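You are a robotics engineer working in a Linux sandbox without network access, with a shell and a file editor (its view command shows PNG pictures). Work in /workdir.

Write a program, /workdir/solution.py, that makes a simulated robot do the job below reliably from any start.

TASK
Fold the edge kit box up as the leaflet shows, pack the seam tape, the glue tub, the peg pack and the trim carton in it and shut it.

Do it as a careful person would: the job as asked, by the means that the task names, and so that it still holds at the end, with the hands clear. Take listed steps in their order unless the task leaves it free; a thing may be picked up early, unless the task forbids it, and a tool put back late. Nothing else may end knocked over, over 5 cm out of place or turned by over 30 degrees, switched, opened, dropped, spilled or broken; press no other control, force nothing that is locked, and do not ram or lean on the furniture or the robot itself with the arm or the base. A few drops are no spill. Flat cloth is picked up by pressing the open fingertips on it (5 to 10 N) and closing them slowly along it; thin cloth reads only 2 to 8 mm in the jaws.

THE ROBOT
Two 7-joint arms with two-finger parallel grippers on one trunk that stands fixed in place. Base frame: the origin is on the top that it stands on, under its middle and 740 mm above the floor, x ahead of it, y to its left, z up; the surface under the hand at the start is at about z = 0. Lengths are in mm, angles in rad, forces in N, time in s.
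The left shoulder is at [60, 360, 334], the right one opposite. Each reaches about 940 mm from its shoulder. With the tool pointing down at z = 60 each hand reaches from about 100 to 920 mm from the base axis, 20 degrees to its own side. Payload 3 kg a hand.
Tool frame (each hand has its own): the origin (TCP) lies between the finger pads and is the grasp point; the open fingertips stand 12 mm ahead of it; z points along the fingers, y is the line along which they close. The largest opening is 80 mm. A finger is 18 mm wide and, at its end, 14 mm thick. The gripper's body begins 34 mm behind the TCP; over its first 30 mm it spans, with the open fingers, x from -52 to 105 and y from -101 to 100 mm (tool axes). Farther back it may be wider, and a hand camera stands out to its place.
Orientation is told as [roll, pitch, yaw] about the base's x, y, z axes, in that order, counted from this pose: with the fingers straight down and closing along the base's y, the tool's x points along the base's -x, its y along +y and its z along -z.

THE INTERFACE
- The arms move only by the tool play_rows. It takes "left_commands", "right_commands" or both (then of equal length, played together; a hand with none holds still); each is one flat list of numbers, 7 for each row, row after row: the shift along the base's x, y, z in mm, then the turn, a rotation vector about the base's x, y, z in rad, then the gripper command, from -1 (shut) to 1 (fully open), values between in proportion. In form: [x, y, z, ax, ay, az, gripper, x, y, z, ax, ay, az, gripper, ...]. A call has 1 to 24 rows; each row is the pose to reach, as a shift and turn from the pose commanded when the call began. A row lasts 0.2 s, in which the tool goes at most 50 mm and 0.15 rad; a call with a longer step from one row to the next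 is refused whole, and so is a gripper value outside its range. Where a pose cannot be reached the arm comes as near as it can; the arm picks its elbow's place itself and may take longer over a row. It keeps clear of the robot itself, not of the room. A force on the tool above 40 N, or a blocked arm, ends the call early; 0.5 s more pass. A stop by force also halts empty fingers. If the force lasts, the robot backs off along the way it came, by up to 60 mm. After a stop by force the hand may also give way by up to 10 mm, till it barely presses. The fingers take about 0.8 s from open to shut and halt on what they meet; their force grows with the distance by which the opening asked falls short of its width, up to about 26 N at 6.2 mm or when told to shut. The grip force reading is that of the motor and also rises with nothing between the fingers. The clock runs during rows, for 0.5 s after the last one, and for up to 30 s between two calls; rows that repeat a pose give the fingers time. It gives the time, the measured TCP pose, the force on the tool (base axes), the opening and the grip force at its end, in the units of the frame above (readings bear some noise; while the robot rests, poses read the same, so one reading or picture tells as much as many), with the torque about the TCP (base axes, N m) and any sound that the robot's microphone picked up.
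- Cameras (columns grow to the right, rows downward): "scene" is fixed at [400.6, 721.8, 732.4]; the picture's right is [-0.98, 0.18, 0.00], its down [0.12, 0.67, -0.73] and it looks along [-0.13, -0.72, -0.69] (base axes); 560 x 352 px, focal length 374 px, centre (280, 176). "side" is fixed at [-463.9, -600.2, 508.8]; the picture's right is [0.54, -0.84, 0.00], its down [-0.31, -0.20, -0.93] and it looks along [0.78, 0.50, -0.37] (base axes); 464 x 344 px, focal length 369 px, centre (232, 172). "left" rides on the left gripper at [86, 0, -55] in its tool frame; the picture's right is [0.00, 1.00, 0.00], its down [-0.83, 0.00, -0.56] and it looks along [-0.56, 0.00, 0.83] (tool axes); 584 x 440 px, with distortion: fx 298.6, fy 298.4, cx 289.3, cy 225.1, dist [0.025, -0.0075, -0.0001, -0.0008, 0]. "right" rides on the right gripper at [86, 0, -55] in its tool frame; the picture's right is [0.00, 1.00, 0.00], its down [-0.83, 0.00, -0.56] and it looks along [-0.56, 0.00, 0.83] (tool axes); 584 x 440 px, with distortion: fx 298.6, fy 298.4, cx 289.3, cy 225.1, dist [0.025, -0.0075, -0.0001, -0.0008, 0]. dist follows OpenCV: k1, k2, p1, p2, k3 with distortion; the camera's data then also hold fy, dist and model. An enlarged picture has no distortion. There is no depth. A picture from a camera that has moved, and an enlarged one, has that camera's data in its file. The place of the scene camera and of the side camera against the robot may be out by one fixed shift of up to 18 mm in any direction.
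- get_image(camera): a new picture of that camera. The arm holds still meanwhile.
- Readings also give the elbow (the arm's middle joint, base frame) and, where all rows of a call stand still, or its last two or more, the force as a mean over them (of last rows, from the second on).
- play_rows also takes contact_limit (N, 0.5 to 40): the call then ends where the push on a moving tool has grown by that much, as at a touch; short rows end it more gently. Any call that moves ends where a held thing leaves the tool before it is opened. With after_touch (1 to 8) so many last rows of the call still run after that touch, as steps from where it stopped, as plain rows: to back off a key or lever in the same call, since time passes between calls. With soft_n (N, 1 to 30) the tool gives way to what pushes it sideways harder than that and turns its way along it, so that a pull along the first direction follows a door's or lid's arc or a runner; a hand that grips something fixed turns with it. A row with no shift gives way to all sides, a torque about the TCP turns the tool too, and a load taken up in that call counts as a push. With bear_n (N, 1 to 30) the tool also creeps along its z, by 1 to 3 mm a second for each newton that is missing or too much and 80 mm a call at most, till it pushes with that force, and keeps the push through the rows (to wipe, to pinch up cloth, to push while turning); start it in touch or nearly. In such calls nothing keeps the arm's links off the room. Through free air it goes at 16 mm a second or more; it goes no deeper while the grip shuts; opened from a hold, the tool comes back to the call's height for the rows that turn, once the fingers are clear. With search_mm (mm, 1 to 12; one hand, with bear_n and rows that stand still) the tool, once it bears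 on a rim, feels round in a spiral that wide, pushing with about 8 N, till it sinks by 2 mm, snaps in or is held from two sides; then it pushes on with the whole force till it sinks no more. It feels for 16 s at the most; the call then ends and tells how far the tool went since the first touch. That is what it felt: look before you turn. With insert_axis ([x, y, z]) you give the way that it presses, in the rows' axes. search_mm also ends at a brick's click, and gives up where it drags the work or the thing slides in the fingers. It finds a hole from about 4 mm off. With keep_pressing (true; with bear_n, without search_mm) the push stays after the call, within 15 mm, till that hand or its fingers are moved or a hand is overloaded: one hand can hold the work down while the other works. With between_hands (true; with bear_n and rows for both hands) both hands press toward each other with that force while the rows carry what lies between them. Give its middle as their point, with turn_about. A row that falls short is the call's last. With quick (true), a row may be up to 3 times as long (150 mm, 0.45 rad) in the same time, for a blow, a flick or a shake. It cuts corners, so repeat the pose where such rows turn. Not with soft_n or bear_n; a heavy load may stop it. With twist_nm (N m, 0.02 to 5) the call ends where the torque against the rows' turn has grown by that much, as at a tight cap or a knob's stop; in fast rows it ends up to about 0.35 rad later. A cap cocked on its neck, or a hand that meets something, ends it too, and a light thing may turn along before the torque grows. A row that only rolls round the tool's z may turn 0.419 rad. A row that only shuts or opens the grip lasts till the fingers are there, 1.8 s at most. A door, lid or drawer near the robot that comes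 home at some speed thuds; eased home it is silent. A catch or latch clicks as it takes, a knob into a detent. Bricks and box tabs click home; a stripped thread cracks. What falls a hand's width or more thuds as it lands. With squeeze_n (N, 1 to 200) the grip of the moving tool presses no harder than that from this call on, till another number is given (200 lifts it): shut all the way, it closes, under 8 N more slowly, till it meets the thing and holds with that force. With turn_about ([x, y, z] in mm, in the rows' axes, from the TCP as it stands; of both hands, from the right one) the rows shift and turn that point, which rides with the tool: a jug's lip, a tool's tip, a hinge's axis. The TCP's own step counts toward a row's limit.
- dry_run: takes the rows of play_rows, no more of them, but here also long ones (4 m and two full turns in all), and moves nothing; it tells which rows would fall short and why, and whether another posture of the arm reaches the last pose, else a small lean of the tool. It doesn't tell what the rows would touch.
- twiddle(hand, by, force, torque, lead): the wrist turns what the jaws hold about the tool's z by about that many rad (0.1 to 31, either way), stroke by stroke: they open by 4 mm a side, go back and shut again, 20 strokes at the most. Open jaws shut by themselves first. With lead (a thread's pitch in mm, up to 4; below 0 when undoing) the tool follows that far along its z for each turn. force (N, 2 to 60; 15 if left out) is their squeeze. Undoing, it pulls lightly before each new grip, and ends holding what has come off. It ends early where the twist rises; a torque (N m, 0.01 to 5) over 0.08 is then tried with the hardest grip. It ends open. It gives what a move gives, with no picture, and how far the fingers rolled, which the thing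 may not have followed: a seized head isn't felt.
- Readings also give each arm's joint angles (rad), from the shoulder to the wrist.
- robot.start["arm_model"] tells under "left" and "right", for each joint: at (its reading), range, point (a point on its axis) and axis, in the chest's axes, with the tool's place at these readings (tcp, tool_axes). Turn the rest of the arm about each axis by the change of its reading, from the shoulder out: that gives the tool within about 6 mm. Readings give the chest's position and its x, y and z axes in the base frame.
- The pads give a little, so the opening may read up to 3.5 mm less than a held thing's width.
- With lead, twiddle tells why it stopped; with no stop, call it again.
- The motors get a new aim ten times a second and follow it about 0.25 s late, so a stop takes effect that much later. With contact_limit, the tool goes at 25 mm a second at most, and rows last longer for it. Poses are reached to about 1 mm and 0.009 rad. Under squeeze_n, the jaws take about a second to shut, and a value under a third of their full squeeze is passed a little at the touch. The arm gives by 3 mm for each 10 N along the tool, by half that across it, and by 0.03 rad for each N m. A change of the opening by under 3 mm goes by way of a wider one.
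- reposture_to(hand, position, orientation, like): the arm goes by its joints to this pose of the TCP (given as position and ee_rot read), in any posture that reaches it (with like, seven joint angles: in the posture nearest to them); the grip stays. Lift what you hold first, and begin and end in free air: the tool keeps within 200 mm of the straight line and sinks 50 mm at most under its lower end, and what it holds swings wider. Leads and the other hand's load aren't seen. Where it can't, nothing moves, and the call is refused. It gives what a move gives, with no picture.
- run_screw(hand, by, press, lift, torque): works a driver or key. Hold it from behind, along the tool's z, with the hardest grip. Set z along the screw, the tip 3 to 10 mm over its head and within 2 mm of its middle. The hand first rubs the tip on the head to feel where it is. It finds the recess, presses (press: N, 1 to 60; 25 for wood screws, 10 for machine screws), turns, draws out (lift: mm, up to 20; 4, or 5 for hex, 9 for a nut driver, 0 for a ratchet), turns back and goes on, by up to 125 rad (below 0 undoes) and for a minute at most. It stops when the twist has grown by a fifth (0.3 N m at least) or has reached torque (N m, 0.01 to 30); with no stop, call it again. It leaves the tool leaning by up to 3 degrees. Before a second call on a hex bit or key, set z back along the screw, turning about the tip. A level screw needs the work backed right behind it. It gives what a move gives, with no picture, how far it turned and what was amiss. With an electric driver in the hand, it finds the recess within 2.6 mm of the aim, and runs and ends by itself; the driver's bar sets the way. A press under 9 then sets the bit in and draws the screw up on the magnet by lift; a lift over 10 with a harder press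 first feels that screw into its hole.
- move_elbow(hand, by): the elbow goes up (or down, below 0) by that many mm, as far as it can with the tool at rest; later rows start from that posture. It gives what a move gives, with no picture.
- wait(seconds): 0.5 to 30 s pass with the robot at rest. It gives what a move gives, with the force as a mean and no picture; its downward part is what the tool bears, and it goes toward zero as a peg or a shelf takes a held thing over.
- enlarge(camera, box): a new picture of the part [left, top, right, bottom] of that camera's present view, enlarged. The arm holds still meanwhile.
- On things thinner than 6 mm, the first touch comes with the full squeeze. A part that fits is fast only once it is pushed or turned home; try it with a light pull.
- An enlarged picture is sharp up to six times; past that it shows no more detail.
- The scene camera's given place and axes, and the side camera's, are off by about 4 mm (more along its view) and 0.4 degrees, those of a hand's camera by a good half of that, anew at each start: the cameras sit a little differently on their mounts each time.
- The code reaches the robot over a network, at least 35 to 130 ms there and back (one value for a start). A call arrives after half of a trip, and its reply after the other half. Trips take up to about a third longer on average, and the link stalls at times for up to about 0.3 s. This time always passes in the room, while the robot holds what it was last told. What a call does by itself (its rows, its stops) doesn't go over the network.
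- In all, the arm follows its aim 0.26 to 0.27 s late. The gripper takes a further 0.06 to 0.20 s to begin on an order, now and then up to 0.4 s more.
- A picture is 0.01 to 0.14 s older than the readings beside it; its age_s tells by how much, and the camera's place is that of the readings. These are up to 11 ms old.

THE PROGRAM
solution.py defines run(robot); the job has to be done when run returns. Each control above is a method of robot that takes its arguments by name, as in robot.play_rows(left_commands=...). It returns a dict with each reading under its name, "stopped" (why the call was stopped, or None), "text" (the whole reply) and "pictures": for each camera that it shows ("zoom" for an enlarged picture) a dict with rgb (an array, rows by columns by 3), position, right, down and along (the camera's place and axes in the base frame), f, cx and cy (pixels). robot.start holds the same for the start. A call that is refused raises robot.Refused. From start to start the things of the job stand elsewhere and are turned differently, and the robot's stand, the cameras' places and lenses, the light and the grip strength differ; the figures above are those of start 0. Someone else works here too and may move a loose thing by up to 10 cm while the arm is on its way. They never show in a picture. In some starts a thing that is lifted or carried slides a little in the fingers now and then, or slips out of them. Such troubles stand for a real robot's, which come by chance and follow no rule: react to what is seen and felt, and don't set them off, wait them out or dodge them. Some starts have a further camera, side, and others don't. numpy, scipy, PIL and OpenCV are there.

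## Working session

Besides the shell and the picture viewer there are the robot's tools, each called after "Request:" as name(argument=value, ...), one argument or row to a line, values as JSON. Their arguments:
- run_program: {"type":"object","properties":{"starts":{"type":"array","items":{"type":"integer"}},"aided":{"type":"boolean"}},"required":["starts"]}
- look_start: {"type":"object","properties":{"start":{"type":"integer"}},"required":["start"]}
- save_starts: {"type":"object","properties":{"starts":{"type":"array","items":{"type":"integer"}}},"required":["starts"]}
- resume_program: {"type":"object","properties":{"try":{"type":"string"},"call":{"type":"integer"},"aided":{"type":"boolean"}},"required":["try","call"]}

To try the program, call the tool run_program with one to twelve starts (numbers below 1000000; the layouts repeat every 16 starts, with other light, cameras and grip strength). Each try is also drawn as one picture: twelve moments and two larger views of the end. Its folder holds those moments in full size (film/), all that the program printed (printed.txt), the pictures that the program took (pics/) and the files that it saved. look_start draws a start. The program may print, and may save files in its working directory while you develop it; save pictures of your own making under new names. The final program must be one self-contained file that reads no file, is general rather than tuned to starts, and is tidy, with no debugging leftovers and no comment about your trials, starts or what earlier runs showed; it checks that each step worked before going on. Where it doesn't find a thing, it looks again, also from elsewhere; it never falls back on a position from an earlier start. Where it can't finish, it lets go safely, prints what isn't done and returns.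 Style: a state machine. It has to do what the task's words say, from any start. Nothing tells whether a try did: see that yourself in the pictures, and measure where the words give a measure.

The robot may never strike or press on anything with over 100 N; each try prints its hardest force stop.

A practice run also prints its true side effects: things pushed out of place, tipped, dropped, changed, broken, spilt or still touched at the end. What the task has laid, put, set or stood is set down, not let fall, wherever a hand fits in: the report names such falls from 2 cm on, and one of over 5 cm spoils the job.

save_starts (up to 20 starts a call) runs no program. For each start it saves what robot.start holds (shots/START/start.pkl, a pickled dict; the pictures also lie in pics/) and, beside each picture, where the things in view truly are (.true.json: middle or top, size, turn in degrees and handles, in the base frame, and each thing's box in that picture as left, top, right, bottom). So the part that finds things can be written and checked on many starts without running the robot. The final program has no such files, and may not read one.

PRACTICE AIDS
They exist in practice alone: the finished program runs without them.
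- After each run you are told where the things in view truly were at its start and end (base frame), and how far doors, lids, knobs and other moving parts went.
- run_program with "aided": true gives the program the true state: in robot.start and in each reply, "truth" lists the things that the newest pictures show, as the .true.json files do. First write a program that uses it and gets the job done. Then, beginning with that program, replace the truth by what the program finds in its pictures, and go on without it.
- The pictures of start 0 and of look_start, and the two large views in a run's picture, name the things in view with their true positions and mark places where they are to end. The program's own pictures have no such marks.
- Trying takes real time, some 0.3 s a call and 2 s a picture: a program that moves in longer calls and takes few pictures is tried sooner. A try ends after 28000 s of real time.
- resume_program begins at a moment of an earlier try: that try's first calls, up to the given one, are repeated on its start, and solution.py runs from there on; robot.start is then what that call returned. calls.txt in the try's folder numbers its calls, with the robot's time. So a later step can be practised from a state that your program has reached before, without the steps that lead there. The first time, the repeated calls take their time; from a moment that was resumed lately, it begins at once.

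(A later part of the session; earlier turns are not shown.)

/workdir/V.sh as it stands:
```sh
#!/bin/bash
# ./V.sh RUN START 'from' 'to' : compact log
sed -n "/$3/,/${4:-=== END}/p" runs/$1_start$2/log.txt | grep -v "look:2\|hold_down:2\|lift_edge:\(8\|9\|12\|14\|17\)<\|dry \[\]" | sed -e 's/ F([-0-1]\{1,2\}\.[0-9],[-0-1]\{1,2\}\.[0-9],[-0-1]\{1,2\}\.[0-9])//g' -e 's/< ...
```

Request:
run_program(
  starts=[0,1,2,4,5,6,8,10],
  aided=true,
)

```text
start 0: the program ran to its end; ended at 235 s after 143 calls; force stops 0; side effects: none; picture: runs/068_start0/film.png
truly, at the start (base frame, mm): edge kit box middle [216.0, 85.0, 2.0], turned 27.0 degrees; seam tape middle [191.0, -189.0, 10.0], turned -6.0 degrees; edge kit box inside top [215.0, 87.0, 3.0], turned 27.0 degrees; glue tub middle [266.0, -281.0, 12.0], turned -82.0 degrees; peg pack middle [83.0, -235.0, 11.0], turned 92.0 degrees; trim carton middle [406.0, -227.0, 10.0], turned 148.0 degrees; box leaflet middle [580.0, 83.0, 133.0], turned -99.0 degrees; fabric bolt middle [464.0, -480.0, 20.0], turned -89.0 degrees; edge kit box right front ear middle [363.0, 40.0, 2.0], turned to -0.0 degrees (shut 90.0, open 0.0); edge kit box inner wall middle [289.0, -59.0, 2.0], turned to 0.0 degrees (shut 90.0, open 0.0); edge kit box wall top middle [276.0, -34.0, 2.0], turned to -0.0 degrees (shut 90.0, open 0.0); edge kit box right side middle [315.0, 135.0, 2.0], turned to 0.0 degrees (shut 90.0, open 0.0); edge kit box front wall middle [264.0, -10.0, 2.0], turned to -0.0 degrees (shut 90.0, open 0.0)
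truly, at the end (base frame, mm): edge kit box middle [216.0, 85.0, 2.0], turned 27.0 degrees; seam tape middle [452.0, -312.0, 10.0], turned -5.0 degrees; edge kit box inside top [215.0, 87.0, 3.0], turned 27.0 degrees; glue tub middle [456.0, -375.0, 12.0], turned -95.0 degrees; peg pack middle [384.0, 191.0, 11.0], turned 93.0 degrees; trim carton middle [372.0, -368.0, 10.0], turned 91.0 degrees; edge kit box right side middle [315.0, 135.0, 2.0], turned to 0.0 degrees (shut 90.0, open 0.0); edge kit box right back ear middle [267.0, 230.0, 2.0], turned to 0.0 degrees (shut 90.0, open 0.0); edge kit box right front ear middle [363.0, 40.0, 2.0], turned to -0.0 degrees (shut 90.0, open 0.0); box leaflet middle [580.0, 83.0, 133.0], turned -99.0 degrees; edge kit box back wall middle [167.0, 180.0, 2.0], turned to -0.0 degrees (shut 90.0, open 0.0); edge kit box right lid wing middle [210.0, 318.0, 2.0], turned to 0.0 degrees (shut 90.0, open 0.0); edge kit box front wall middle [264.0, -10.0, 2.0], turned to -0.0 degrees (shut 90.0, open 0.0); edge kit box wall top middle [276.0, -34.0, 2.0], turned to -0.0 degrees (shut 90.0, open 0.0); edge kit box inner wall middle [289.0, -59.0, 2.0], turned to 0.0 degrees (shut 90.0, open 0.0); edge kit box lid middle [122.0, 270.0, 2.0], turned to 0.0 degrees (shut 90.0, open 0.0)
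truly, parts that move: edge kit box right front ear turns from 90 (shut) to 0 (open) degrees: -0 at the start, -0 to -0 on the way, -0 at the end; edge kit box inner wall turns from 90 (shut) to 0 (open) degrees: 0 at the start, 0 to 0 on the way, 0 at the end; edge kit box wall top turns from 90 (shut) to 0 (open) degrees: -0 at the start, -0 to -0 on the way, -0 at the end; edge kit box right side turns from 90 (shut) to 0 (open) degrees: 0 at the start, 0 to 0 on the way, 0 at the end; edge kit box front wall turns from 90 (shut) to 0 (open) degrees: -0 at the start, -0 to -0 on the way, -0 at the end; edge kit box right back ear turns from 90 (shut) to 0 (open) degrees: 0 at the start, 0 to 0 on the way, 0 at the end; edge kit box back wall turns from 90 (shut) to 0 (open) degrees: -0 at the start, -0 to -0 on the way, -0 at the end; edge kit box right lid wing turns from 90 (shut) to 0 (open) degrees: 0 at the start, 0 to 0 on the way, 0 at the end
Could not clear the table: stopped in row 9 (right hand): the held thing left the tool; the commanded pose is now the measured one.
Could not clear the table: a pose is out of reach.
Could not clear the table: a pose is out of reach.
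Could not clear the table: a pose is out of reach.
Could not draw the hands back: a pose is out of reach.
Not done: clear the table, fold up the left side, fold up the right side, turn in the right front ear, turn in the left front ear, roll and lock the front wall, turn in the back ears, crease the flap, crease the left wing, crease the right wing, lift the lid, raise the back wall, pack the seam tape, pack the glue tub, pack the peg pack, pack the trim carton, shut the lid.

start 1: the program ran to its end; ended at 163 s after 100 calls; force stops 0; side effects: none; picture: runs/068_start1/film.png
truly, at the start (base frame, mm): edge kit box middle [246.0, -175.0, 2.0], turned 19.0 degrees; seam tape middle [248.0, -511.0, 10.0], turned 173.0 degrees; edge kit box inside top [245.0, -173.0, 3.0], turned 19.0 degrees; glue tub middle [141.0, -576.0, 12.0], turned -8.0 degrees; peg pack middle [412.0, -487.0, 11.0], turned 135.0 degrees; trim carton middle [255.0, -629.0, 10.0], turned 100.0 degrees; box leaflet middle [570.0, -217.0, 133.0], turned -91.0 degrees; edge kit box right back ear middle [316.0, -39.0, 2.0], turned to 0.0 degrees (shut 90.0, open 0.0); edge kit box inner wall middle [299.0, -328.0, 2.0], turned to 0.0 degrees (shut 90.0, open 0.0); edge kit box right side middle [351.0, -138.0, 2.0], turned to 0.0 degrees (shut 90.0, open 0.0); edge kit box wall top middle [290.0, -302.0, 2.0], turned to -0.0 degrees (shut 90.0, open 0.0); edge kit box right front ear middle [386.0, -240.0, 2.0], turned to -0.0 degrees (shut 90.0, open 0.0); edge kit box right lid wing middle [272.0, 57.0, 2.0], turned to 0.0 degrees (shut 90.0, open 0.0); edge kit box front wall middle [280.0, -275.0, 2.0], turned to -0.0 degrees (shut 90.0, open 0.0); edge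 kit box left front ear middle [176.0, -313.0, 2.0], turned to -0.0 degrees (shut 90.0, open 0.0); edge kit box back wall middle [211.0, -75.0, 2.0], turned to -0.0 degrees (shut 90.0, open 0.0)
truly, at the end (base frame, mm): edge kit box middle [246.0, -175.0, 2.0], turned 19.0 degrees; seam tape middle [360.0, -588.0, 10.0], turned 173.0 degrees; edge kit box inside top [245.0, -173.0, 3.0], turned 19.0 degrees; glue tub middle [468.0, -588.0, 12.0], turned -8.0 degrees; peg pack middle [412.0, -487.0, 11.0], turned 135.0 degrees; trim carton middle [255.0, -629.0, 10.0], turned 100.0 degrees; edge kit box right side middle [351.0, -138.0, 2.0], turned to 0.0 degrees (shut 90.0, open 0.0); edge kit box right front ear middle [386.0, -240.0, 2.0], turned to -0.0 degrees (shut 90.0, open 0.0); edge kit box front wall middle [280.0, -275.0, 2.0], turned to -0.0 degrees (shut 90.0, open 0.0); edge kit box right lid wing middle [272.0, 57.0, 2.0], turned to 0.0 degrees (shut 90.0, open 0.0); edge kit box right back ear middle [316.0, -39.0, 2.0], turned to 0.0 degrees (shut 90.0, open 0.0); edge kit box wall top middle [290.0, -302.0, 2.0], turned to -0.0 degrees (shut 90.0, open 0.0); edge kit box back wall middle [211.0, -75.0, 2.0], turned to -0.0 degrees (shut 90.0, open 0.0); edge kit box inner wall middle [299.0, -328.0, 2.0], turned to 0.0 degrees (shut 90.0, open 0.0); edge kit box lid flap middle [146.0, 112.0, 2.0], turned to 0.0 degrees (shut 90.0, open 0.0); edge kit box left side middle [141.0, -211.0, 2.0], turned to 0.0 degrees (shut 90.0, open 0.0)
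truly, parts that move: edge kit box right back ear turns from 90 (shut) to 0 (open) degrees: 0 at the start, 0 to 0 on the way, 0 at the end; edge kit box inner wall turns from 90 (shut) to 0 (open) degrees: 0 at the start, 0 to 0 on the way, 0 at the end; edge kit box right side turns from 90 (shut) to 0 (open) degrees: 0 at the start, 0 to 0 on the way, 0 at the end; edge kit box wall top turns from 90 (shut) to 0 (open) degrees: -0 at the start, -0 to -0 on the way, -0 at the end; edge kit box right front ear turns from 90 (shut) to 0 (open) degrees: -0 at the start, -0 to -0 on the way, -0 at the end; edge kit box right lid wing turns from 90 (shut) to 0 (open) degrees: 0 at the start, 0 to 0 on the way, 0 at the end; edge kit box front wall turns from 90 (shut) to 0 (open) degrees: -0 at the start, -0 to -0 on the way, -0 at the end; edge kit box left front ear turns from 90 (shut) to 0 (open) degrees: -0 at the start, -0 to -0 on the way, -0 at the end
Could not clear the table: the hand does not get at the peg pack.
Could not clear the table: the hand does not get at the peg pack.
Could not clear the table: the trim carton is not found.
Could not clear the table: the hand does not get at the peg pack.
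Not done: clear the table, fold up the left side, fold up the right side, turn in the right front ear, turn in the left front ear, roll and lock the front wall, turn in the back ears, crease the flap, crease the left wing, crease the right wing, lift the lid, raise the back wall, pack the seam tape, pack the glue tub, pack the peg pack, pack the trim carton, shut the lid.

start 2: the program ran to its end; ended at 1095 s after 574 calls; force stops 0; side effects: none; picture: runs/068_start2/film.png
truly, at the start (base frame, mm): edge kit box middle [215.0, 113.0, 2.0], turned -25.0 degrees; seam tape middle [340.0, -171.0, 10.0], turned -112.0 degrees; edge kit box inside top [215.0, 114.0, 3.0], turned -25.0 degrees; glue tub middle [84.0, -198.0, 12.0], turned -74.0 degrees; peg pack middle [410.0, -301.0, 11.0], turned -171.0 degrees; trim carton middle [230.0, -270.0, 10.0], turned -180.0 degrees; fabric bolt middle [464.0, -480.0, 20.0], turned -89.0 degrees; box leaflet middle [577.0, 42.0, 133.0], turned -88.0 degrees
truly, at the end (base frame, mm): edge kit box middle [319.0, -167.0, 42.0], turned -15.0 degrees; seam tape middle [337.0, -17.0, 15.0], turned -102.0 degrees; edge kit box inside top [320.0, -165.0, 42.0], turned -15.0 degrees; glue tub middle [528.0, -375.0, 12.0], turned -74.0 degrees; peg pack middle [452.0, -359.0, 11.0], turned -90.0 degrees; trim carton middle [457.0, -273.0, 10.0], turned -90.0 degrees; edge kit box wall top middle [308.0, -210.0, 123.0], turned to 89.5 degrees (shut 90.0, open 0.0); edge kit box front wall middle [304.0, -224.0, 103.0], turned to 89.4 degrees (shut 90.0, open 0.0); edge kit box inner wall middle [305.0, -218.0, 100.0], turned to 89.7 degrees (shut 90.0, open 0.0); edge kit box left side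 middle [240.0, -133.0, 63.0], turned to 91.5 degrees (shut 90.0, open 0.0); edge kit box right side middle [406.0, -178.0, 63.0], turned to 89.8 degrees (shut 90.0, open 0.0); edge kit box lid flap middle [393.0, 105.0, 32.0], turned to 59.9 degrees (shut 90.0, open 0.0); edge kit box left back ear middle [284.0, -75.0, 24.0], turned to 91.0 degrees (shut 90.0, open 0.0); edge kit box right back ear middle [397.0, -105.0, 25.0], turned to 89.5 degrees (shut 90.0, open 0.0); edge kit box left lid wing middle [291.0, 46.0, 27.0], turned to 84.9 degrees (shut 90.0, open 0.0); edge kit box back wall middle [345.0, -74.0, 2.0], turned to 29.4 degrees (shut 90.0, open 0.0)
truly, parts that move: edge kit box right back ear turns from 90 (shut) to 0 (open) degrees: 0 at the start, -13.2 to 155.6 on the way, 89.5 at the end; edge kit box right lid wing turns from 90 (shut) to 0 (open) degrees: 0 at the start, 0 to 156.9 on the way, 89.6 at the end; edge kit box right side turns from 90 (shut) to 0 (open) degrees: 0 at the start, 0 to 140.9 on the way, 89.8 at the end; edge kit box back wall turns from 90 (shut) to 0 (open) degrees: -0 at the start, -0.3 to 90.5 on the way, 29.4 at the end; edge kit box lid turns from 90 (shut) to 0 (open) degrees: 0 at the start, -0.2 to 25 on the way, 4.6 at the end; edge kit box right front ear turns from 90 (shut) to 0 (open) degrees: -0 at the start, -13.2 to 139 on the way, 89.6 at the end; edge kit box lid flap turns from 90 (shut) to 0 (open) degrees: 0 at the start, 0 to 105.3 on the way, 59.9 at the end; edge kit box left back ear turns from 90 (shut) to 0 (open) degrees: 0 at the start, -11.8 to 158.2 on the way, 91 at the end
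Could not clear the table: the trim carton is not between the fingers.
Could not pack the seam tape: a finger came down on the seam tape.
Could not pack the seam tape: a finger came down on the seam tape.
Could not pack the seam tape: the box is not found.
Could not pack the seam tape: the box is not found.
Not done: pack the seam tape, pack the glue tub, pack the peg pack, pack the trim carton, shut the lid.

start 4: the program ran to its end; ended at 1099 s after 581 calls; force stops 0; side effects: none; picture: runs/068_start4/film.png
truly, at the start (base frame, mm): edge kit box middle [268.0, 132.0, 2.0], turned 17.0 degrees; seam tape middle [101.0, -47.0, 10.0], turned -33.0 degrees; edge kit box inside top [268.0, 134.0, 3.0], turned 17.0 degrees; glue tub middle [421.0, -131.0, 12.0], turned -4.0 degrees; peg pack middle [264.0, -192.0, 11.0], turned -54.0 degrees; trim carton middle [110.0, -186.0, 10.0], turned -32.0 degrees; box leaflet middle [546.0, 258.0, 133.0], turned -84.0 degrees; fabric bolt middle [414.0, -380.0, 20.0], turned -89.0 degrees; edge kit box right side middle [374.0, 166.0, 2.0], turned to 0.0 degrees (shut 90.0, open 0.0); edge kit box right back ear middle [343.0, 267.0, 2.0], turned to 0.0 degrees (shut 90.0, open 0.0); edge kit box right front ear middle [407.0, 63.0, 2.0], turned to -0.0 degrees (shut 90.0, open 0.0); edge kit box inner wall middle [317.0, -22.0, 2.0], turned to 0.0 degrees (shut 90.0, open 0.0); edge kit box wall top middle [309.0, 4.0, 2.0], turned to -0.0 degrees (shut 90.0, open 0.0)
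truly, at the end (base frame, mm): edge kit box middle [316.0, -172.0, 42.0], turned -14.0 degrees; seam tape middle [338.0, -22.0, 15.0], turned -48.0 degrees; edge kit box inside top [317.0, -169.0, 43.0], turned -14.0 degrees; glue tub middle [456.0, -270.0, 12.0], turned -4.0 degrees; peg pack middle [532.0, -238.0, 11.0], turned -90.0 degrees; trim carton middle [496.0, -152.0, 10.0], turned -90.0 degrees; edge kit box wall top middle [306.0, -214.0, 124.0], turned to 90.2 degrees (shut 90.0, open 0.0); edge kit box front wall middle [302.0, -228.0, 104.0], turned to 89.4 degrees (shut 90.0, open 0.0); edge kit box inner wall middle [304.0, -222.0, 101.0], turned to 88.9 degrees (shut 90.0, open 0.0); edge kit box left front ear middle [247.0, -212.0, 103.0], turned to 89.6 degrees (shut 90.0, open 0.0); edge kit box right front ear middle [359.0, -239.0, 103.0], turned to 89.6 degrees (shut 90.0, open 0.0); edge kit box left side middle [236.0, -139.0, 64.0], turned to 90.0 degrees (shut 90.0, open 0.0); edge kit box right side middle [404.0, -181.0, 64.0], turned to 89.7 degrees (shut 90.0, open 0.0); edge kit box lid flap middle [385.0, 103.0, 28.0], turned to 54.5 degrees (shut 90.0, open 0.0); edge kit box left back ear middle [279.0, -80.0, 25.0], turned to 90.8 degrees (shut 90.0, open 0.0); edge kit box right back ear middle [393.0, -108.0, 25.0], turned to 90.3 degrees (shut 90.0, open 0.0)
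truly, parts that move: edge kit box right side turns from 90 (shut) to 0 (open) degrees: 0 at the start, 0 to 140.2 on the way, 89.7 at the end; edge kit box right back ear turns from 90 (shut) to 0 (open) degrees: 0 at the start, -11.6 to 160 on the way, 90.3 at the end; edge kit box right front ear turns from 90 (shut) to 0 (open) degrees: -0 at the start, -11.7 to 141.2 on the way, 89.6 at the end; edge kit box inner wall turns from 90 (shut) to 0 (open) degrees: 0 at the start, 0 to 108.7 on the way, 88.9 at the end; edge kit box wall top turns from 90 (shut) to 0 (open) degrees: -0 at the start, -0 to 95.2 on the way, 90.2 at the end; edge kit box front wall turns from 90 (shut) to 0 (open) degrees: -0 at the start, -0 to 89.9 on the way, 89.4 at the end; edge kit box back wall turns from 90 (shut) to 0 (open) degrees: -0 at the start, -0.3 to 32.5 on the way, 29.9 at the end; edge kit box right lid wing turns from 90 (shut) to 0 (open) degrees: 0 at the start, 0 to 157.1 on the way, 89.6 at the end
Could not crease the flap: the flap does not give way.
Could not crease the flap: the flap does not give way.
Could not pack the seam tape: a finger came down on the seam tape.
Could not pack the seam tape: a finger came down on the seam tape.
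Could not pack the seam tape: the box is not found.
Could not pack the seam tape: the box is not found.
Not done: pack the seam tape, pack the glue tub, pack the peg pack, pack the trim carton, shut the lid.

start 5: the program ran to its end; ended at 1242 s after 617 calls; force stops 0; side effects: none; picture: runs/068_start5/film.png
truly, at the start (base frame, mm): edge kit box middle [216.0, 161.0, 2.0], turned -8.0 degrees; seam tape middle [202.0, -117.0, 10.0], turned -103.0 degrees; edge kit box inside top [216.0, 163.0, 3.0], turned -8.0 degrees; glue tub middle [91.0, -244.0, 12.0], turned 95.0 degrees; peg pack middle [491.0, -75.0, 11.0], turned -17.0 degrees; trim carton middle [363.0, -182.0, 10.0], turned -42.0 degrees; box leaflet middle [585.0, 271.0, 133.0], turned -90.0 degrees; fabric bolt middle [464.0, -380.0, 20.0], turned -89.0 degrees; edge kit box right side middle [326.0, 147.0, 2.0], turned to 0.0 degrees (shut 90.0, open 0.0); edge kit box right back ear middle [340.0, 252.0, 2.0], turned to 0.0 degrees (shut 90.0, open 0.0); edge kit box right front ear middle [312.0, 40.0, 2.0], turned to -0.0 degrees (shut 90.0, open 0.0); edge kit box right lid wing middle [344.0, 357.0, 2.0], turned to 0.0 degrees (shut 90.0, open 0.0)
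truly, at the end (base frame, mm): edge kit box middle [313.0, -66.0, 2.0], turned -9.0 degrees; seam tape middle [371.0, -27.0, 13.0], turned -108.0 degrees; edge kit box inside top [313.0, -64.0, 3.0], turned -9.0 degrees; glue tub middle [297.0, -14.0, 15.0], turned 52.0 degrees; peg pack middle [255.0, -80.0, 14.0], turned -99.0 degrees; trim carton middle [327.0, -92.0, 13.0], turned -99.0 degrees; edge kit box lid flap middle [330.0, 45.0, 203.0], turned to 55.9 degrees (shut 90.0, open 0.0); edge kit box lid middle [331.0, 54.0, 115.0], turned to 36.2 degrees (shut 90.0, open 0.0); edge kit box left lid wing middle [247.0, 48.0, 120.0], turned to 89.1 degrees (shut 90.0, open 0.0); edge kit box wall top middle [301.0, -143.0, 51.0], turned to 89.2 degrees (shut 90.0, open 0.0); edge kit box right lid wing middle [410.0, 23.0, 120.0], turned to 89.5 degrees (shut 90.0, open 0.0); edge kit box front wall middle [301.0, -146.0, 26.0], turned to 89.4 degrees (shut 90.0, open 0.0); edge kit box inner wall middle [302.0, -139.0, 26.0], turned to 90.0 degrees (shut 90.0, open 0.0); edge kit box right front ear middle [358.0, -152.0, 26.0], turned to 89.6 degrees (shut 90.0, open 0.0); edge kit box left front ear middle [245.0, -134.0, 26.0], turned to 89.6 degrees (shut 90.0, open 0.0); edge kit box right side middle [399.0, -79.0, 26.0], turned to 89.7 degrees (shut 90.0, open 0.0)
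truly, parts that move: edge kit box right side turns from 90 (shut) to 0 (open) degrees: 0 at the start, 0 to 140.6 on the way, 89.7 at the end; edge kit box right back ear turns from 90 (shut) to 0 (open) degrees: 0 at the start, -12.6 to 157.2 on the way, 91 at the end; edge kit box right front ear turns from 90 (shut) to 0 (open) degrees: -0 at the start, -12.6 to 143.6 on the way, 89.6 at the end; edge kit box right lid wing turns from 90 (shut) to 0 (open) degrees: 0 at the start, 0 to 156.9 on the way, 89.5 at the end; edge kit box back wall turns from 90 (shut) to 0 (open) degrees: -0 at the start, -0.3 to 90.5 on the way, 82.6 at the end; edge kit box front wall turns from 90 (shut) to 0 (open) degrees: -0 at the start, -0 to 92.3 on the way, 89.4 at the end; edge kit box wall top turns from 90 (shut) to 0 (open) degrees: -0 at the start, -0 to 97.3 on the way, 89.2 at the end; edge kit box inner wall turns from 90 (shut) to 0 (open) degrees: 0 at the start, 0 to 107.5 on the way, 90 at the end
Could not crease the flap: the flap does not give way.
Could not shut the lid: the box is not where it was.
Could not shut the lid: the box is not where it was.
Could not shut the lid: the box is not where it was.
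Could not shut the lid: the box is not where it was.
Not done: shut the lid.

start 6: the program ran to its end; ended at 469 s after 241 calls; force stops 0; side effects: edge box is still touched; edge box front is still touched; edge box roll is still touched; edge box inner is still touched; picture: runs/068_start6/film.png
truly, at the start (base frame, mm): edge kit box middle [248.0, -240.0, 2.0], turned 24.0 degrees; seam tape middle [192.0, -581.0, 10.0], turned 39.0 degrees; edge kit box inside top [247.0, -238.0, 3.0], turned 24.0 degrees; glue tub middle [450.0, -432.0, 12.0], turned -145.0 degrees; peg pack middle [79.0, -573.0, 11.0], turned -171.0 degrees; trim carton middle [317.0, -471.0, 10.0], turned -146.0 degrees; box leaflet middle [600.0, -224.0, 133.0], turned -91.0 degrees; edge kit box right side middle [350.0, -195.0, 2.0], turned to 0.0 degrees (shut 90.0, open 0.0); edge kit box right back ear middle [307.0, -98.0, 2.0], turned to 0.0 degrees (shut 90.0, open 0.0); edge kit box right front ear middle [393.0, -293.0, 2.0], turned to -0.0 degrees (shut 90.0, open 0.0); edge kit box right lid wing middle [255.0, -6.0, 2.0], turned to 0.0 degrees (shut 90.0, open 0.0); edge kit box back wall middle [205.0, -143.0, 2.0], turned to -0.0 degrees (shut 90.0, open 0.0); edge kit box front wall middle [291.0, -337.0, 2.0], turned to -0.0 degrees (shut 90.0, open 0.0); edge kit box wall top middle [302.0, -362.0, 2.0], turned to -0.0 degrees (shut 90.0, open 0.0)
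truly, at the end (base frame, mm): edge kit box middle [267.0, -10.0, 16.0], turned 27.0 degrees; seam tape middle [251.0, -603.0, 10.0], turned 39.0 degrees; edge kit box inside top [266.0, -9.0, 18.0], turned 27.0 degrees; glue tub middle [450.0, -432.0, 12.0], turned -145.0 degrees; peg pack middle [376.0, -609.0, 11.0], turned -172.0 degrees; trim carton middle [340.0, -495.0, 10.0], turned -146.0 degrees; edge kit box right front ear middle [357.0, -57.0, 29.0], turned to 87.5 degrees (shut 90.0, open 0.0); edge kit box left back ear middle [142.0, 38.0, 57.0], turned to -0.7 degrees (shut 90.0, open 0.0); edge kit box front wall middle [309.0, -92.0, 24.0], turned to 72.1 degrees (shut 90.0, open 0.0); edge kit box inner wall middle [304.0, -82.0, 53.0], turned to 101.7 degrees (shut 90.0, open 0.0); edge kit box wall top middle [315.0, -103.0, 49.0], turned to 14.6 degrees (shut 90.0, open 0.0); edge kit box back wall middle [218.0, 83.0, 32.0], turned to -3.0 degrees (shut 90.0, open 0.0); edge kit box right side middle [347.0, 27.0, 41.0], turned to 86.7 degrees (shut 90.0, open 0.0); edge kit box left side middle [191.0, -55.0, 40.0], turned to 86.7 degrees (shut 90.0, open 0.0); edge kit box left front ear middle [253.0, -111.0, 28.0], turned to 87.5 degrees (shut 90.0, open 0.0); edge kit box lid middle [172.0, 172.0, 41.0], turned to -1.6 degrees (shut 90.0, open 0.0)
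truly, parts that move: edge kit box right side turns from 90 (shut) to 0 (open) degrees: 0 at the start, 0 to 141 on the way, 86.7 at the end; edge kit box right back ear turns from 90 (shut) to 0 (open) degrees: 0 at the start, -13.4 to 0.1 on the way, -0.5 at the end; edge kit box right front ear turns from 90 (shut) to 0 (open) degrees: -0 at the start, -13.4 to 139.5 on the way, 87.5 at the end; edge kit box right lid wing turns from 90 (shut) to 0 (open) degrees: 0 at the start, 0 to 0.1 on the way, 0.1 at the end; edge kit box back wall turns from 90 (shut) to 0 (open) degrees: -0 at the start, -3 to 0.3 on the way, -3 at the end; edge kit box front wall turns from 90 (shut) to 0 (open) degrees: -0 at the start, -0 to 91.1 on the way, 72.1 at the end; edge kit box wall top turns from 90 (shut) to 0 (open) degrees: -0 at the start, -0 to 54.7 on the way, 14.6 at the end; edge kit box inner wall turns from 90 (shut) to 0 (open) degrees: 0 at the start, 0 to 106.1 on the way, 101.7 at the end
Could not roll and lock the front wall: the inner wall does not close up to the front wall.
Could not roll and lock the front wall: a pose is out of reach.
Could not roll and lock the front wall: a pose is out of reach.
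Could not roll and lock the front wall: a pose is out of reach.
Could not draw the hands back: a pose is out of reach.
Not done: roll and lock the front wall, turn in the back ears, crease the flap, crease the left wing, crease the right wing, lift the lid, raise the back wall, pack the seam tape, pack the glue tub, pack the peg pack, pack the trim carton, shut the lid.

start 8: the program ran to its end; ended at 1181 s after 616 calls; force stops 0; side effects: none; picture: runs/068_start8/film.png
truly, at the start (base frame, mm): edge kit box middle [211.0, 160.0, 2.0], turned 6.0 degrees; seam tape middle [334.0, -270.0, 10.0], turned -30.0 degrees; edge kit box inside top [210.0, 161.0, 3.0], turned 6.0 degrees; glue tub middle [98.0, -51.0, 12.0], turned 179.0 degrees; peg pack middle [213.0, -150.0, 11.0], turned 180.0 degrees; trim carton middle [59.0, -200.0, 10.0], turned -179.0 degrees; box leaflet middle [567.0, 170.0, 133.0], turned -90.0 degrees; fabric bolt middle [414.0, -430.0, 20.0], turned -89.0 degrees; edge kit box right side middle [321.0, 172.0, 2.0], turned to 0.0 degrees (shut 90.0, open 0.0); edge kit box right front ear middle [333.0, 65.0, 2.0], turned to -0.0 degrees (shut 90.0, open 0.0); edge kit box right back ear middle [309.0, 277.0, 2.0], turned to 0.0 degrees (shut 90.0, open 0.0); edge kit box right lid wing middle [288.0, 380.0, 2.0], turned to 0.0 degrees (shut 90.0, open 0.0)
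truly, at the end (base frame, mm): edge kit box middle [318.0, -166.0, 46.0], turned -12.0 degrees; seam tape middle [332.0, -19.0, 15.0], turned -49.0 degrees; edge kit box inside top [318.0, -164.0, 46.0], turned -12.0 degrees; glue tub middle [476.0, -226.0, 12.0], turned 171.0 degrees; peg pack middle [505.0, -306.0, 11.0], turned -90.0 degrees; trim carton middle [555.0, -215.0, 10.0], turned -90.0 degrees; edge kit box wall top middle [310.0, -205.0, 129.0], turned to 90.6 degrees (shut 90.0, open 0.0); edge kit box front wall middle [306.0, -221.0, 111.0], turned to 89.4 degrees (shut 90.0, open 0.0); edge kit box inner wall middle [308.0, -215.0, 107.0], turned to 88.6 degrees (shut 90.0, open 0.0); edge kit box left front ear middle [251.0, -207.0, 108.0], turned to 89.6 degrees (shut 90.0, open 0.0); edge kit box right front ear middle [363.0, -230.0, 109.0], turned to 89.6 degrees (shut 90.0, open 0.0); edge kit box left side middle [236.0, -136.0, 66.0], turned to 91.5 degrees (shut 90.0, open 0.0); edge kit box right side middle [405.0, -171.0, 66.0], turned to 89.7 degrees (shut 90.0, open 0.0); edge kit box lid flap middle [374.0, 106.0, 31.0], turned to 61.8 degrees (shut 90.0, open 0.0); edge kit box left back ear middle [276.0, -78.0, 24.0], turned to 91.1 degrees (shut 90.0, open 0.0); edge kit box right back ear middle [391.0, -101.0, 24.0], turned to 91.5 degrees (shut 90.0, open 0.0)
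truly, parts that move: edge kit box right side turns from 90 (shut) to 0 (open) degrees: 0 at the start, 0 to 141.1 on the way, 89.7 at the end; edge kit box right front ear turns from 90 (shut) to 0 (open) degrees: -0 at the start, -13.7 to 139.8 on the way, 89.6 at the end; edge kit box right back ear turns from 90 (shut) to 0 (open) degrees: 0 at the start, -13.7 to 158.5 on the way, 91.5 at the end; edge kit box right lid wing turns from 90 (shut) to 0 (open) degrees: 0 at the start, 0 to 155.5 on the way, 89.9 at the end; edge kit box front wall turns from 90 (shut) to 0 (open) degrees: -0 at the start, -0 to 90.5 on the way, 89.4 at the end; edge kit box wall top turns from 90 (shut) to 0 (open) degrees: -0 at the start, -0 to 97.5 on the way, 90.6 at the end; edge kit box inner wall turns from 90 (shut) to 0 (open) degrees: 0 at the start, 0 to 106.8 on the way, 88.6 at the end; edge kit box back wall turns from 90 (shut) to 0 (open) degrees: -0 at the start, -0.5 to 42.2 on the way, 32.7 at the end
Could not clear the table: a pose is out of reach.
Could not clear the table: the seam tape is not between the fingers.
Could not pack the seam tape: a finger came down on the seam tape.
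Could not pack the seam tape: a finger came down on the seam tape.
Could not pack the seam tape: the box is not found.
Could not pack the seam tape: the box is not found.
Not done: pack the seam tape, pack the glue tub, pack the peg pack, pack the trim carton, shut the lid.

start 10: the program ran to its end; ended at 526 s after 273 calls; force stops 0; side effects: edge box front is still touched; edge box inner is still touched; edge box roll is still touched; picture: runs/068_start10/film.png
truly, at the start (base frame, mm): edge kit box middle [215.0, 172.0, 2.0], turned -2.0 degrees; seam tape middle [43.0, -121.0, 10.0], turned 37.0 degrees; edge kit box inside top [215.0, 174.0, 3.0], turned -2.0 degrees; glue tub middle [254.0, -109.0, 12.0], turned -107.0 degrees; peg pack middle [298.0, -269.0, 11.0], turned -113.0 degrees; trim carton middle [3.0, -223.0, 10.0], turned 152.0 degrees; box leaflet middle [520.0, 246.0, 133.0], turned -80.0 degrees; fabric bolt middle [414.0, -430.0, 20.0], turned -89.0 degrees; edge kit box right side middle [326.0, 169.0, 2.0], turned to 0.0 degrees (shut 90.0, open 0.0); edge kit box right front ear middle [322.0, 61.0, 2.0], turned to -0.0 degrees (shut 90.0, open 0.0); edge kit box right back ear middle [329.0, 275.0, 2.0], turned to 0.0 degrees (shut 90.0, open 0.0)
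truly, at the end (base frame, mm): edge kit box middle [255.0, -18.0, 2.0], turned 27.0 degrees; seam tape middle [549.0, -312.0, 10.0], turned 34.0 degrees; edge kit box inside top [255.0, -17.0, 3.0], turned 27.0 degrees; glue tub middle [393.0, -326.0, 12.0], turned -107.0 degrees; peg pack middle [468.0, -309.0, 11.0], turned -90.0 degrees; trim carton middle [476.0, -223.0, 10.0], turned 90.0 degrees; edge kit box right front ear middle [343.0, -62.0, 27.0], turned to 89.7 degrees (shut 90.0, open 0.0); edge kit box front wall middle [292.0, -91.0, 26.0], turned to 90.1 degrees (shut 90.0, open 0.0); edge kit box inner wall middle [290.0, -85.0, 29.0], turned to 113.0 degrees (shut 90.0, open 0.0); edge kit box wall top middle [291.0, -88.0, 52.0], turned to 66.9 degrees (shut 90.0, open 0.0); edge kit box left back ear middle [130.0, 36.0, 27.0], turned to -0.6 degrees (shut 90.0, open 0.0); edge kit box back wall middle [207.0, 76.0, 2.0], turned to -0.6 degrees (shut 90.0, open 0.0); edge kit box right side middle [333.0, 21.0, 26.0], turned to 88.2 degrees (shut 90.0, open 0.0); edge kit box left side middle [178.0, -58.0, 27.0], turned to 88.2 degrees (shut 90.0, open 0.0); edge kit box left front ear middle [239.0, -115.0, 27.0], turned to 89.7 degrees (shut 90.0, open 0.0); edge kit box right back ear middle [286.0, 116.0, 27.0], turned to -0.7 degrees (shut 90.0, open 0.0)
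truly, parts that move: edge kit box right side turns from 90 (shut) to 0 (open) degrees: 0 at the start, 0 to 140.7 on the way, 88.2 at the end; edge kit box right front ear turns from 90 (shut) to 0 (open) degrees: -0 at the start, -12.8 to 137.6 on the way, 89.7 at the end; edge kit box right back ear turns from 90 (shut) to 0 (open) degrees: 0 at the start, -12.8 to 0.3 on the way, -0.7 at the end; edge kit box front wall turns from 90 (shut) to 0 (open) degrees: -0 at the start, -0 to 90.8 on the way, 90.1 at the end; edge kit box wall top turns from 90 (shut) to 0 (open) degrees: -0 at the start, -0 to 66.9 on the way, 66.9 at the end; edge kit box back wall turns from 90 (shut) to 0 (open) degrees: -0 at the start, -2.6 to 1 on the way, -0.6 at the end; edge kit box inner wall turns from 90 (shut) to 0 (open) degrees: 0 at the start, 0 to 122.2 on the way, 113 at the end; edge kit box right lid wing turns from 90 (shut) to 0 (open) degrees: 0 at the start, 0 to 0.1 on the way, 0.1 at the end
Could not roll and lock the front wall: the tabs are not in their slots.
Could not roll and lock the front wall: a pose is out of reach.
Could not roll and lock the front wall: a pose is out of reach.
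Could not roll and lock the front wall: a pose is out of reach.
Could not draw the hands back: a pose is out of reach.
Not done: roll and lock the front wall, turn in the back ears, crease the flap, crease the left wing, crease the right wing, lift the lid, raise the back wall, pack the seam tape, pack the glue tub, pack the peg pack, pack the trim carton, shut the lid.
```

```bash
cd /workdir; ./V.sh 068 2 "=== lift the lid" "TROUBLE" | grep -v "take:\|hold_side:[45]" | cut -c1-140
```

```text
=== lift the lid | call 411 real 963
414 hold_side:6   R(-86,-44,24) w2.6 |  (324,-98,33)
415 lift_lid:8   L(79,253,77) w31.9 |  (324,-98,33)
416 lift_lid:9   L(80,253,21) w31.9 R(-86,-44,24) F(-0,0,2) w2.6 |  (324,-98,33)
417 lift_lid:10   L(80,253,21) w2.7 | RW=90 (324,-98,33)
418 lift_lid:13   L(81,218,95) F(2,4,1) w2.7 R(-86,-44,24) F(-2,-5,0) w2.6 | LS=91 LID=13 (324,-100,33) tilt1
419 lift_lid:14   L(81,121,155) F(2,2,1) w2.7 R(-86,-44,24) F(-1,-3,1) w2.6 |  (324,-99,33)
420 lift_lid:15 wait  L(82,121,155) F(1,2,1) w2.7 R(-86,-44,24) F(-1,-2,0) w2.6 |  (324,-99,33)
421 lift_lid:16   L(82,213,99) F(-0,-2,-1) w2.7 R(-86,-44,24) F(1,3,-0) w2.6 | LID=7 (323,-97,33)
422 let_go:1   L(81,215,99) w32.0 | LID=3 (324,-98,33)
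423 lift_lid:18   L(80,182,150) w32.0 |  (324,-98,33)
424 let_go:1   R(-86,-44,24) w31.6 |  (324,-98,33)
  FIT ok 0.1s (323,-99,33) n338 0.99 err(-1,-0,-0) BW=23/-0 LID=3/3
=== raise the back wall | call 429 real 1028
432 hold_side:6   R(-86,-45,23) w2.6 |  (323,-99,33)
433 carry:1   R(-85,-48,27) F(-0,-1,4) w2.6 | LS=92 (316,-53,-9) tilt3
434 let_go:1   R(-86,-47,27) w32.0 |  (316,-54,-9)
  FIT ok 0.1s (316,-56,-9) n330 0.99 err(-0,-1,0) BW=23/21 LID=0/3
442 hold_side:6   R(86,-46,24) w2.8 |  (316,-55,-9)
443 raise_lid:15   L(-39,302,152) w62.7 ql(0.05,-0.47,0.27,3.03,0.79,0.68,-2.09) |  (316,-55,-9)
444 raise_lid:16   L(-40,292,62) w59.6 |  (316,-55,-9)
445 raise_lid:17   L(-11,87,166) w59.6 | LID=13 (316,-55,-9)
446 raise_lid:17   L(-9,45,142) w59.6 | LID=25 BW=90 (316,-55,-9)
447 raise_back_wall:4 wait  |  (316,-55,-9)
448 raise_back_wall:5   L(-37,289,63) w59.6 | LID=6 (316,-55,-9)
449 raise_back_wall:5   L(-38,293,63) w59.6 |  (316,-55,-9)
450 raise_back_wall:6   L(-38,292,208) w59.6 | BW=28 (316,-55,-9)
451 let_go:1   R(86,-46,24) w31.7 |  (316,-55,-9)
  FIT ok 0.1s (316,-56,-9) n300 0.96 err(-0,-1,0) BW=28/28 LID=6/6
=== pack the seam tape | call 456 real 1108
457 get_at:3   L(0,492,318) w79.9 |  (316,-55,-9)
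  SPOT seam tape 1.76 (373,-377,0) moved(1,3) err(0,0) 0 z[0, 19.0] tilt0
464 convey:1   R(372,-376,40) w55.4 |  
465 convey:1   R(60,-165,39) w55.4 |  (316,-55,-9)
466 convey:1   R(14,44,70) w55.4 |  (316,-55,-9)
467 lower:2   R(14,43,18) w55.4 |  (316,-55,-9)
468 lower:3   R(14,43,10) w55.4 |  (316,-55,-9) touch
469 release:1   R(14,43,10) w62.1 |  (316,-55,-9)
470 pack:16   R(15,42,43) w62.1 |  (316,-55,-9)
471 slide:6   R(-28,43,42) w29.4 |  (316,-55,-9)
472 slide:7   R(-29,42,21) w0.1 |  (316,-55,-9) touch
*** TROUBLE in pack the seam tape: a finger came down on the seam tape
```

```bash
cd /workdir; ./V.sh 068 2 "^472 " | grep -v "tour" | cut -c1-130 | head -34; for s in 4 5 8; do grep -A1 "slide:6" runs/068_start$s/log.txt | head -2 | cut -c1-120;  grep "raise_back_wall:6" runs/068_start$s/log.txt | cut -c1-120; done
```

```text
472 slide:7   R(-29,42,21) w0.1 |  (316,-55,-9) touch
*** TROUBLE in pack the seam tape: a finger came down on the seam tape
473 let_go:10   R(-28,42,63) w0.1 |  (316,-55,-9)
474 let_go:11   R(-29,42,108) w0.1 |  (316,-55,-9)
475 let_go:11   L(-45,220,247) w79.9 R(11,-114,247) w79.7 |  (317,-55,-9)
476 let_go:11 reposture_to  R(12,-114,247) w79.7 |  (317,-55,-9)
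  FIT ok 0.1s (316,-55,-9) n287 0.93 err(-0,-0,0) BW=27/28 LID=6/6
=== pack the seam tape | call 492 real 1161
493 get_at:3   L(1,491,318) w79.9 |  (316,-55,-9)
495 take:3   R(336,-15,117) w70.0 |  
  SPOT seam tape 1.86 (337,-13,0) moved(1,3) err(0,1) 0 z[3, 22.0] tilt0
497 take:9   R(337,-12,35) w70.0 |  
498 take:10   R(337,-12,7) w70.0 |  
499 take:12   R(337,-12,7) w54.3 |  
500 convey:1   R(337,-14,39) w54.3 |  
501 convey:1   R(42,-39,38) w54.3 | BW=33 (317,-179,-15)
502 convey:1   R(-22,158,69) w54.3 | LID=8 (319,-173,-15) tilt7
503 lower:2   R(-22,140,18) w54.3 |  (323,-157,-15) tilt29
504 lower:3   R(-22,136,7) w54.3 | LID=5 (324,-153,-15) tilt36 touch
505 release:1   R(-22,142,7) w62.3 | BW=29 (322,-159,-15) tilt29
506 pack:16   R(-23,139,42) w62.3 |  (323,-155,-15) tilt29
507 slide:6   R(-67,139,41) w30.2 |  (322,-159,-15) tilt29
508 slide:7   R(-68,136,33) w12.3 | LW=92 LID=4 (323,-156,-15) tilt33 touch
*** TROUBLE in pack the seam tape: a finger came down on the seam tape
509 let_go:8   R(-65,136,33) w32.2 | LW=85 (322,-156,-15) tilt33
510 let_go:10   R(-65,137,76) w32.2 | LID=5 (322,-157,-15) tilt29
511 let_go:11   L(-76,583,319) w79.9 R(-65,135,107) w32.2 |  (323,-154,-15) tilt29
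512 let_go:11   L(-97,305,247) w79.9 R(-8,-20,247) w80.3 |  (323,-151,-15) tilt29
513 let_go:11 reposture_to  R(-8,-21,247) w80.3 |  (323,-151,-15) tilt29
  FIT FAILED 0.4s (324,-152,-14) n120 0.38 err(1,-0,1) BW=9/29 LID=8/5
  FIT FAILED 0.8s (315,-177,-15) n425 0.46 err(-0,-27,-0) BW=2/29 LID=2/5
*** TROUBLE in recovery: the box is not found
  FIT FAILED 0.4s (324,-151,-14) n122 0.39 err(0,-0,1) BW=10/29 LID=8/5
  FIT FAILED 0.8s (324,-152,-14) n327 0.37 err(0,-0,0) BW=-3/29 LID=23/5
467 t934 slide:6<pack:18   R(-24.7,48.7,41.7) w29.1 |  (307.3,-66.3,-15.1)
468 t935 slide:7<pack:18   R(-24.4,48.1,22.4) w0.0 |  (307.3,-66.3,-15.1) touch
446 t893 raise_back_wall:6   L(-37.5,296.2,208.8) w60.0 | BW=28 (316.3,-61.1,-9.9)
455 t931 slide:6<pack:18   R(-28.8,43.5,42.1) w2.1 |  (314.2,-59.9,-9.4)
456 t933 slide:7<pack:18   R(-28.9,43.3,10.4) F(0.8,-0.4,-0.6) w0.2 |  (314.2,-59.9,-9.4)
434 t889 raise_back_wall:6   L(-35.8,291.8,209.1) w59.7 | BW=28 (314.3,-59.9,-9.5)
513 t1026 slide:6<pack:18   R(-27.1,43.1,41.7) w28.8 |  (316.6,-56.5,-9.7)
514 t1027 slide:7<pack:18   R(-28.3,42.8,22.1) w0.1 |  (316.6,-56.5,-9.7) touch
492 t984 raise_back_wall:6   L(-37.0,296.0,208.7) w59.5 | BW=42 (316.6,-56.6,-9.7)
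```

```bash
cd /workdir; for s in 4 5; do grep -B3 "does not give way" runs/068_start$s/log.txt | grep -v "^\*\|^--" | sed -e 's/ R(.*|/ |/' -e 's/<[a-z_]*:[0-9]*//' | cut -c1-130; done; for s in 6 10; do ./V.sh 068 $s "roll_front:17" "TROUBLE in rec" | sed -e 's/L([^)]*) F([^)]*) w0.[0-9]//' -e 's/ [LR]FE=[0-9]*//g' | cut -c1-210; done
```

```text
317 t617 lift_edge:21   L(-0.0,333.4,8.3) F(1.1,10.3,-0.7) w79.9 | FL=11 (278.1,-194.8,-5.9)
318 t619 lift_edge:21   L(-0.2,327.4,23.4) F(1.0,9.7,1.7) w79.9 | FL=35 (278.1,-194.8,-5.9)
319 t620 crease:12   L(-0.6,321.3,28.2) F(1.5,2.6,-0.3) w79.9 | FL=47 (277.8,-194.8,-6.0) touch
330 t638 hold_down:5   |  (277.8,-194.8,-5.9)
331 t641 crease:11   L(1.8,340.5,12.4) w79.9 |  (277.8,-194.7,-5.9)
332 t643 crease:12   L(2.0,313.2,29.9) F(0.6,2.1,-1.1) w79.9 | FL=61 (277.8,-194.6,-5.9) touch
316 t622 lift_edge:21   L(-1.8,333.2,8.4) F(1.1,10.4,-1.6) w79.9 | FL=12 (276.0,-195.6,-6.1)
317 t625 lift_edge:21   L(-1.6,327.2,22.8) F(0.5,10.4,2.2) w79.8 | FL=35 (276.0,-195.6,-6.1)
318 t626 crease:12   L(-0.2,315.9,29.0) F(1.3,2.5,-0.2) w79.9 | FL=57 (275.8,-195.8,-6.1) touch
219 roll_front:17    R(44,-131,88) F(0,-1,3) w80.1 | IW=10 WT=34 LS=80 FW=71 RS=80 (271,-18,27)
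220 roll_front:18    R(45,-91,54) F(-0,2,7) w80.2 | WT=43 FW=91 IW=40 RS=81 (271,-18,27)
221 roll_front:19    R(45,-75,46) F(-0,-1,4) w50.1 | WT=54 IW=48 LS=84 RS=84 (271,-18,27)
222 roll_front:21    R(46,-71,38) F(1,-0,5) w46.2 | WT=52 IW=68 (271,-18,27)
223 roll_front:22    R(45,-70,25) F(1,2,3) w36.5 | IW=88 FW=88 WT=55 (272,-18,27)
224 roll_front:24   L(-52,90,40) w0.0 R(45,-66,24) w36.5 | IW=87 WT=52 (274,-22,26)
225 roll_front:25   R(46,-73,9) F(-0,-0,3) w36.0 | FW=72 IW=70 WT=38 RS=83 LS=83 (267,-13,27)
226 lock_front:3   R(46,-74,9) w30.5 | FW=76 IW=101 WT=10 BW=-3 LID=-2 (268,-15,27) tilt7
227 lock_front:4   R(46,-74,9) w28.9 | IW=106 WT=8 RS=85 LS=85 (269,-15,27) tilt11
228 lock_front:7 wait  |  (269,-15,27) tilt11
229 lock_front:7 wait  |  (268,-14,27) tilt11
230 lock_front:7 wait  |  (268,-14,27) tilt11
231 lock_front:7 wait  |  (268,-14,27) tilt11
232 lock_front:7 wait  |  (268,-14,27) tilt11
233 lock_front:7 wait  |  (268,-13,27) tilt10
234 lock_front:7 wait  | WT=11 (268,-13,27) tilt10
235 lock_front:7 wait  |  (268,-13,27) tilt10
236 lock_front:7 wait  |  (268,-13,27) tilt10
237 lock_front:7 wait  |  (268,-13,27) tilt10
*** TROUBLE in roll and lock the front wall: the inner wall does not close up to the front wall
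238 let_go:10   L(-49,80,49) w0.0 ql(0.75,0.24,0.21,2.65,-2.18,0.01,0.46) qr(0.89,0.38,-0.05,2.63,0.11,0.13,-2.88) |  (268,-13,27) tilt10 row 2: the arm would meet the ot
*** TROUBLE in recovery: a pose is out of reach
253 roll_front:17    R(45,-130,88) F(-0,-1,3) w79.7 | IW=11 LS=80 WT=36 FW=70 RS=79 (272,-17,27)
254 roll_front:18    R(45,-91,55) F(0,1,5) w80.1 | WT=47 IW=42 FW=86 RS=81 (272,-17,27)
255 roll_front:19    R(45,-75,46) F(-1,-0,3) w50.1 | WT=52 IW=54 FW=89 LS=84 RS=84 (272,-17,27)
256 roll_front:21    R(46,-72,39) F(-0,0,5) w46.3 | WT=53 IW=66 FW=91 LS=85 RS=85 (272,-17,27)
257 roll_front:22    R(46,-71,25) F(0,2,1) w39.1 | IW=91 FW=88 WT=51 (272,-17,27)
258 roll_front:24   L(-51,89,40) w0.1 | IW=89 WT=50 (274,-21,26)
259 roll_front:25   R(45,-65,9) F(-2,-1,6) w36.8 | IW=96 WT=49 (273,-23,26)
260 lock_front:3   R(45,-68,9) F(0,-1,3) w30.4 | IW=106 BW=-3 LID=-1 (272,-22,27) tilt7
261 lock_front:4   R(45,-78,9) F(0,-1,4) w8.9 | FW=91 IW=122 WT=57 BW=-0 RS=88 LS=88 (269,-14,27)
262 lock_front:10   R(45,-78,8) F(-6,-4,26) w9.0 | IW=118 WT=61 (269,-14,27)
263 lock_front:12   R(45,-76,9) F(-0,0,3) w28.3 | FW=89 IW=109 WT=55 LID=0 (270,-15,27)
264 lock_front:13   R(46,-69,58) w28.6 | IW=106 WT=49 LID=1 (272,-22,26) tilt8
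265 lock_front:14   R(47,-77,59) w10.7 | BW=-2 FW=90 IW=121 WT=56 (255,-20,25) tilt7
266 lock_front:15   R(47,-77,45) w9.1 | IW=120 WT=60 (254,-19,26) tilt6
267 lock_front:17   R(47,-77,24) w9.1 | BW=1 (254,-19,26) tilt6
268 lock_front:17   R(47,-78,8) F(-1,-0,7) w9.1 | BW=-0 (255,-18,26)
269 lock_front:17   R(47,-78,8) F(-6,-1,26) w9.2 | IW=116 WT=64 (255,-18,27)
*** TROUBLE in roll and lock the front wall: the tabs are not in their slots
270 let_go:10   L(-35,77,51) w0.1 R(47,-78,8) F(-5,-1,27) w9.3 ql(0.80,0.23,0.15,2.65,-2.15,-0.00,0.43) qr(0.85,0.36,-0.02,2.67,0.08,0.10,-2.85) | IW=115 WT=65 (255,-18,2
*** TROUBLE in recovery: a pose is out of reach
```

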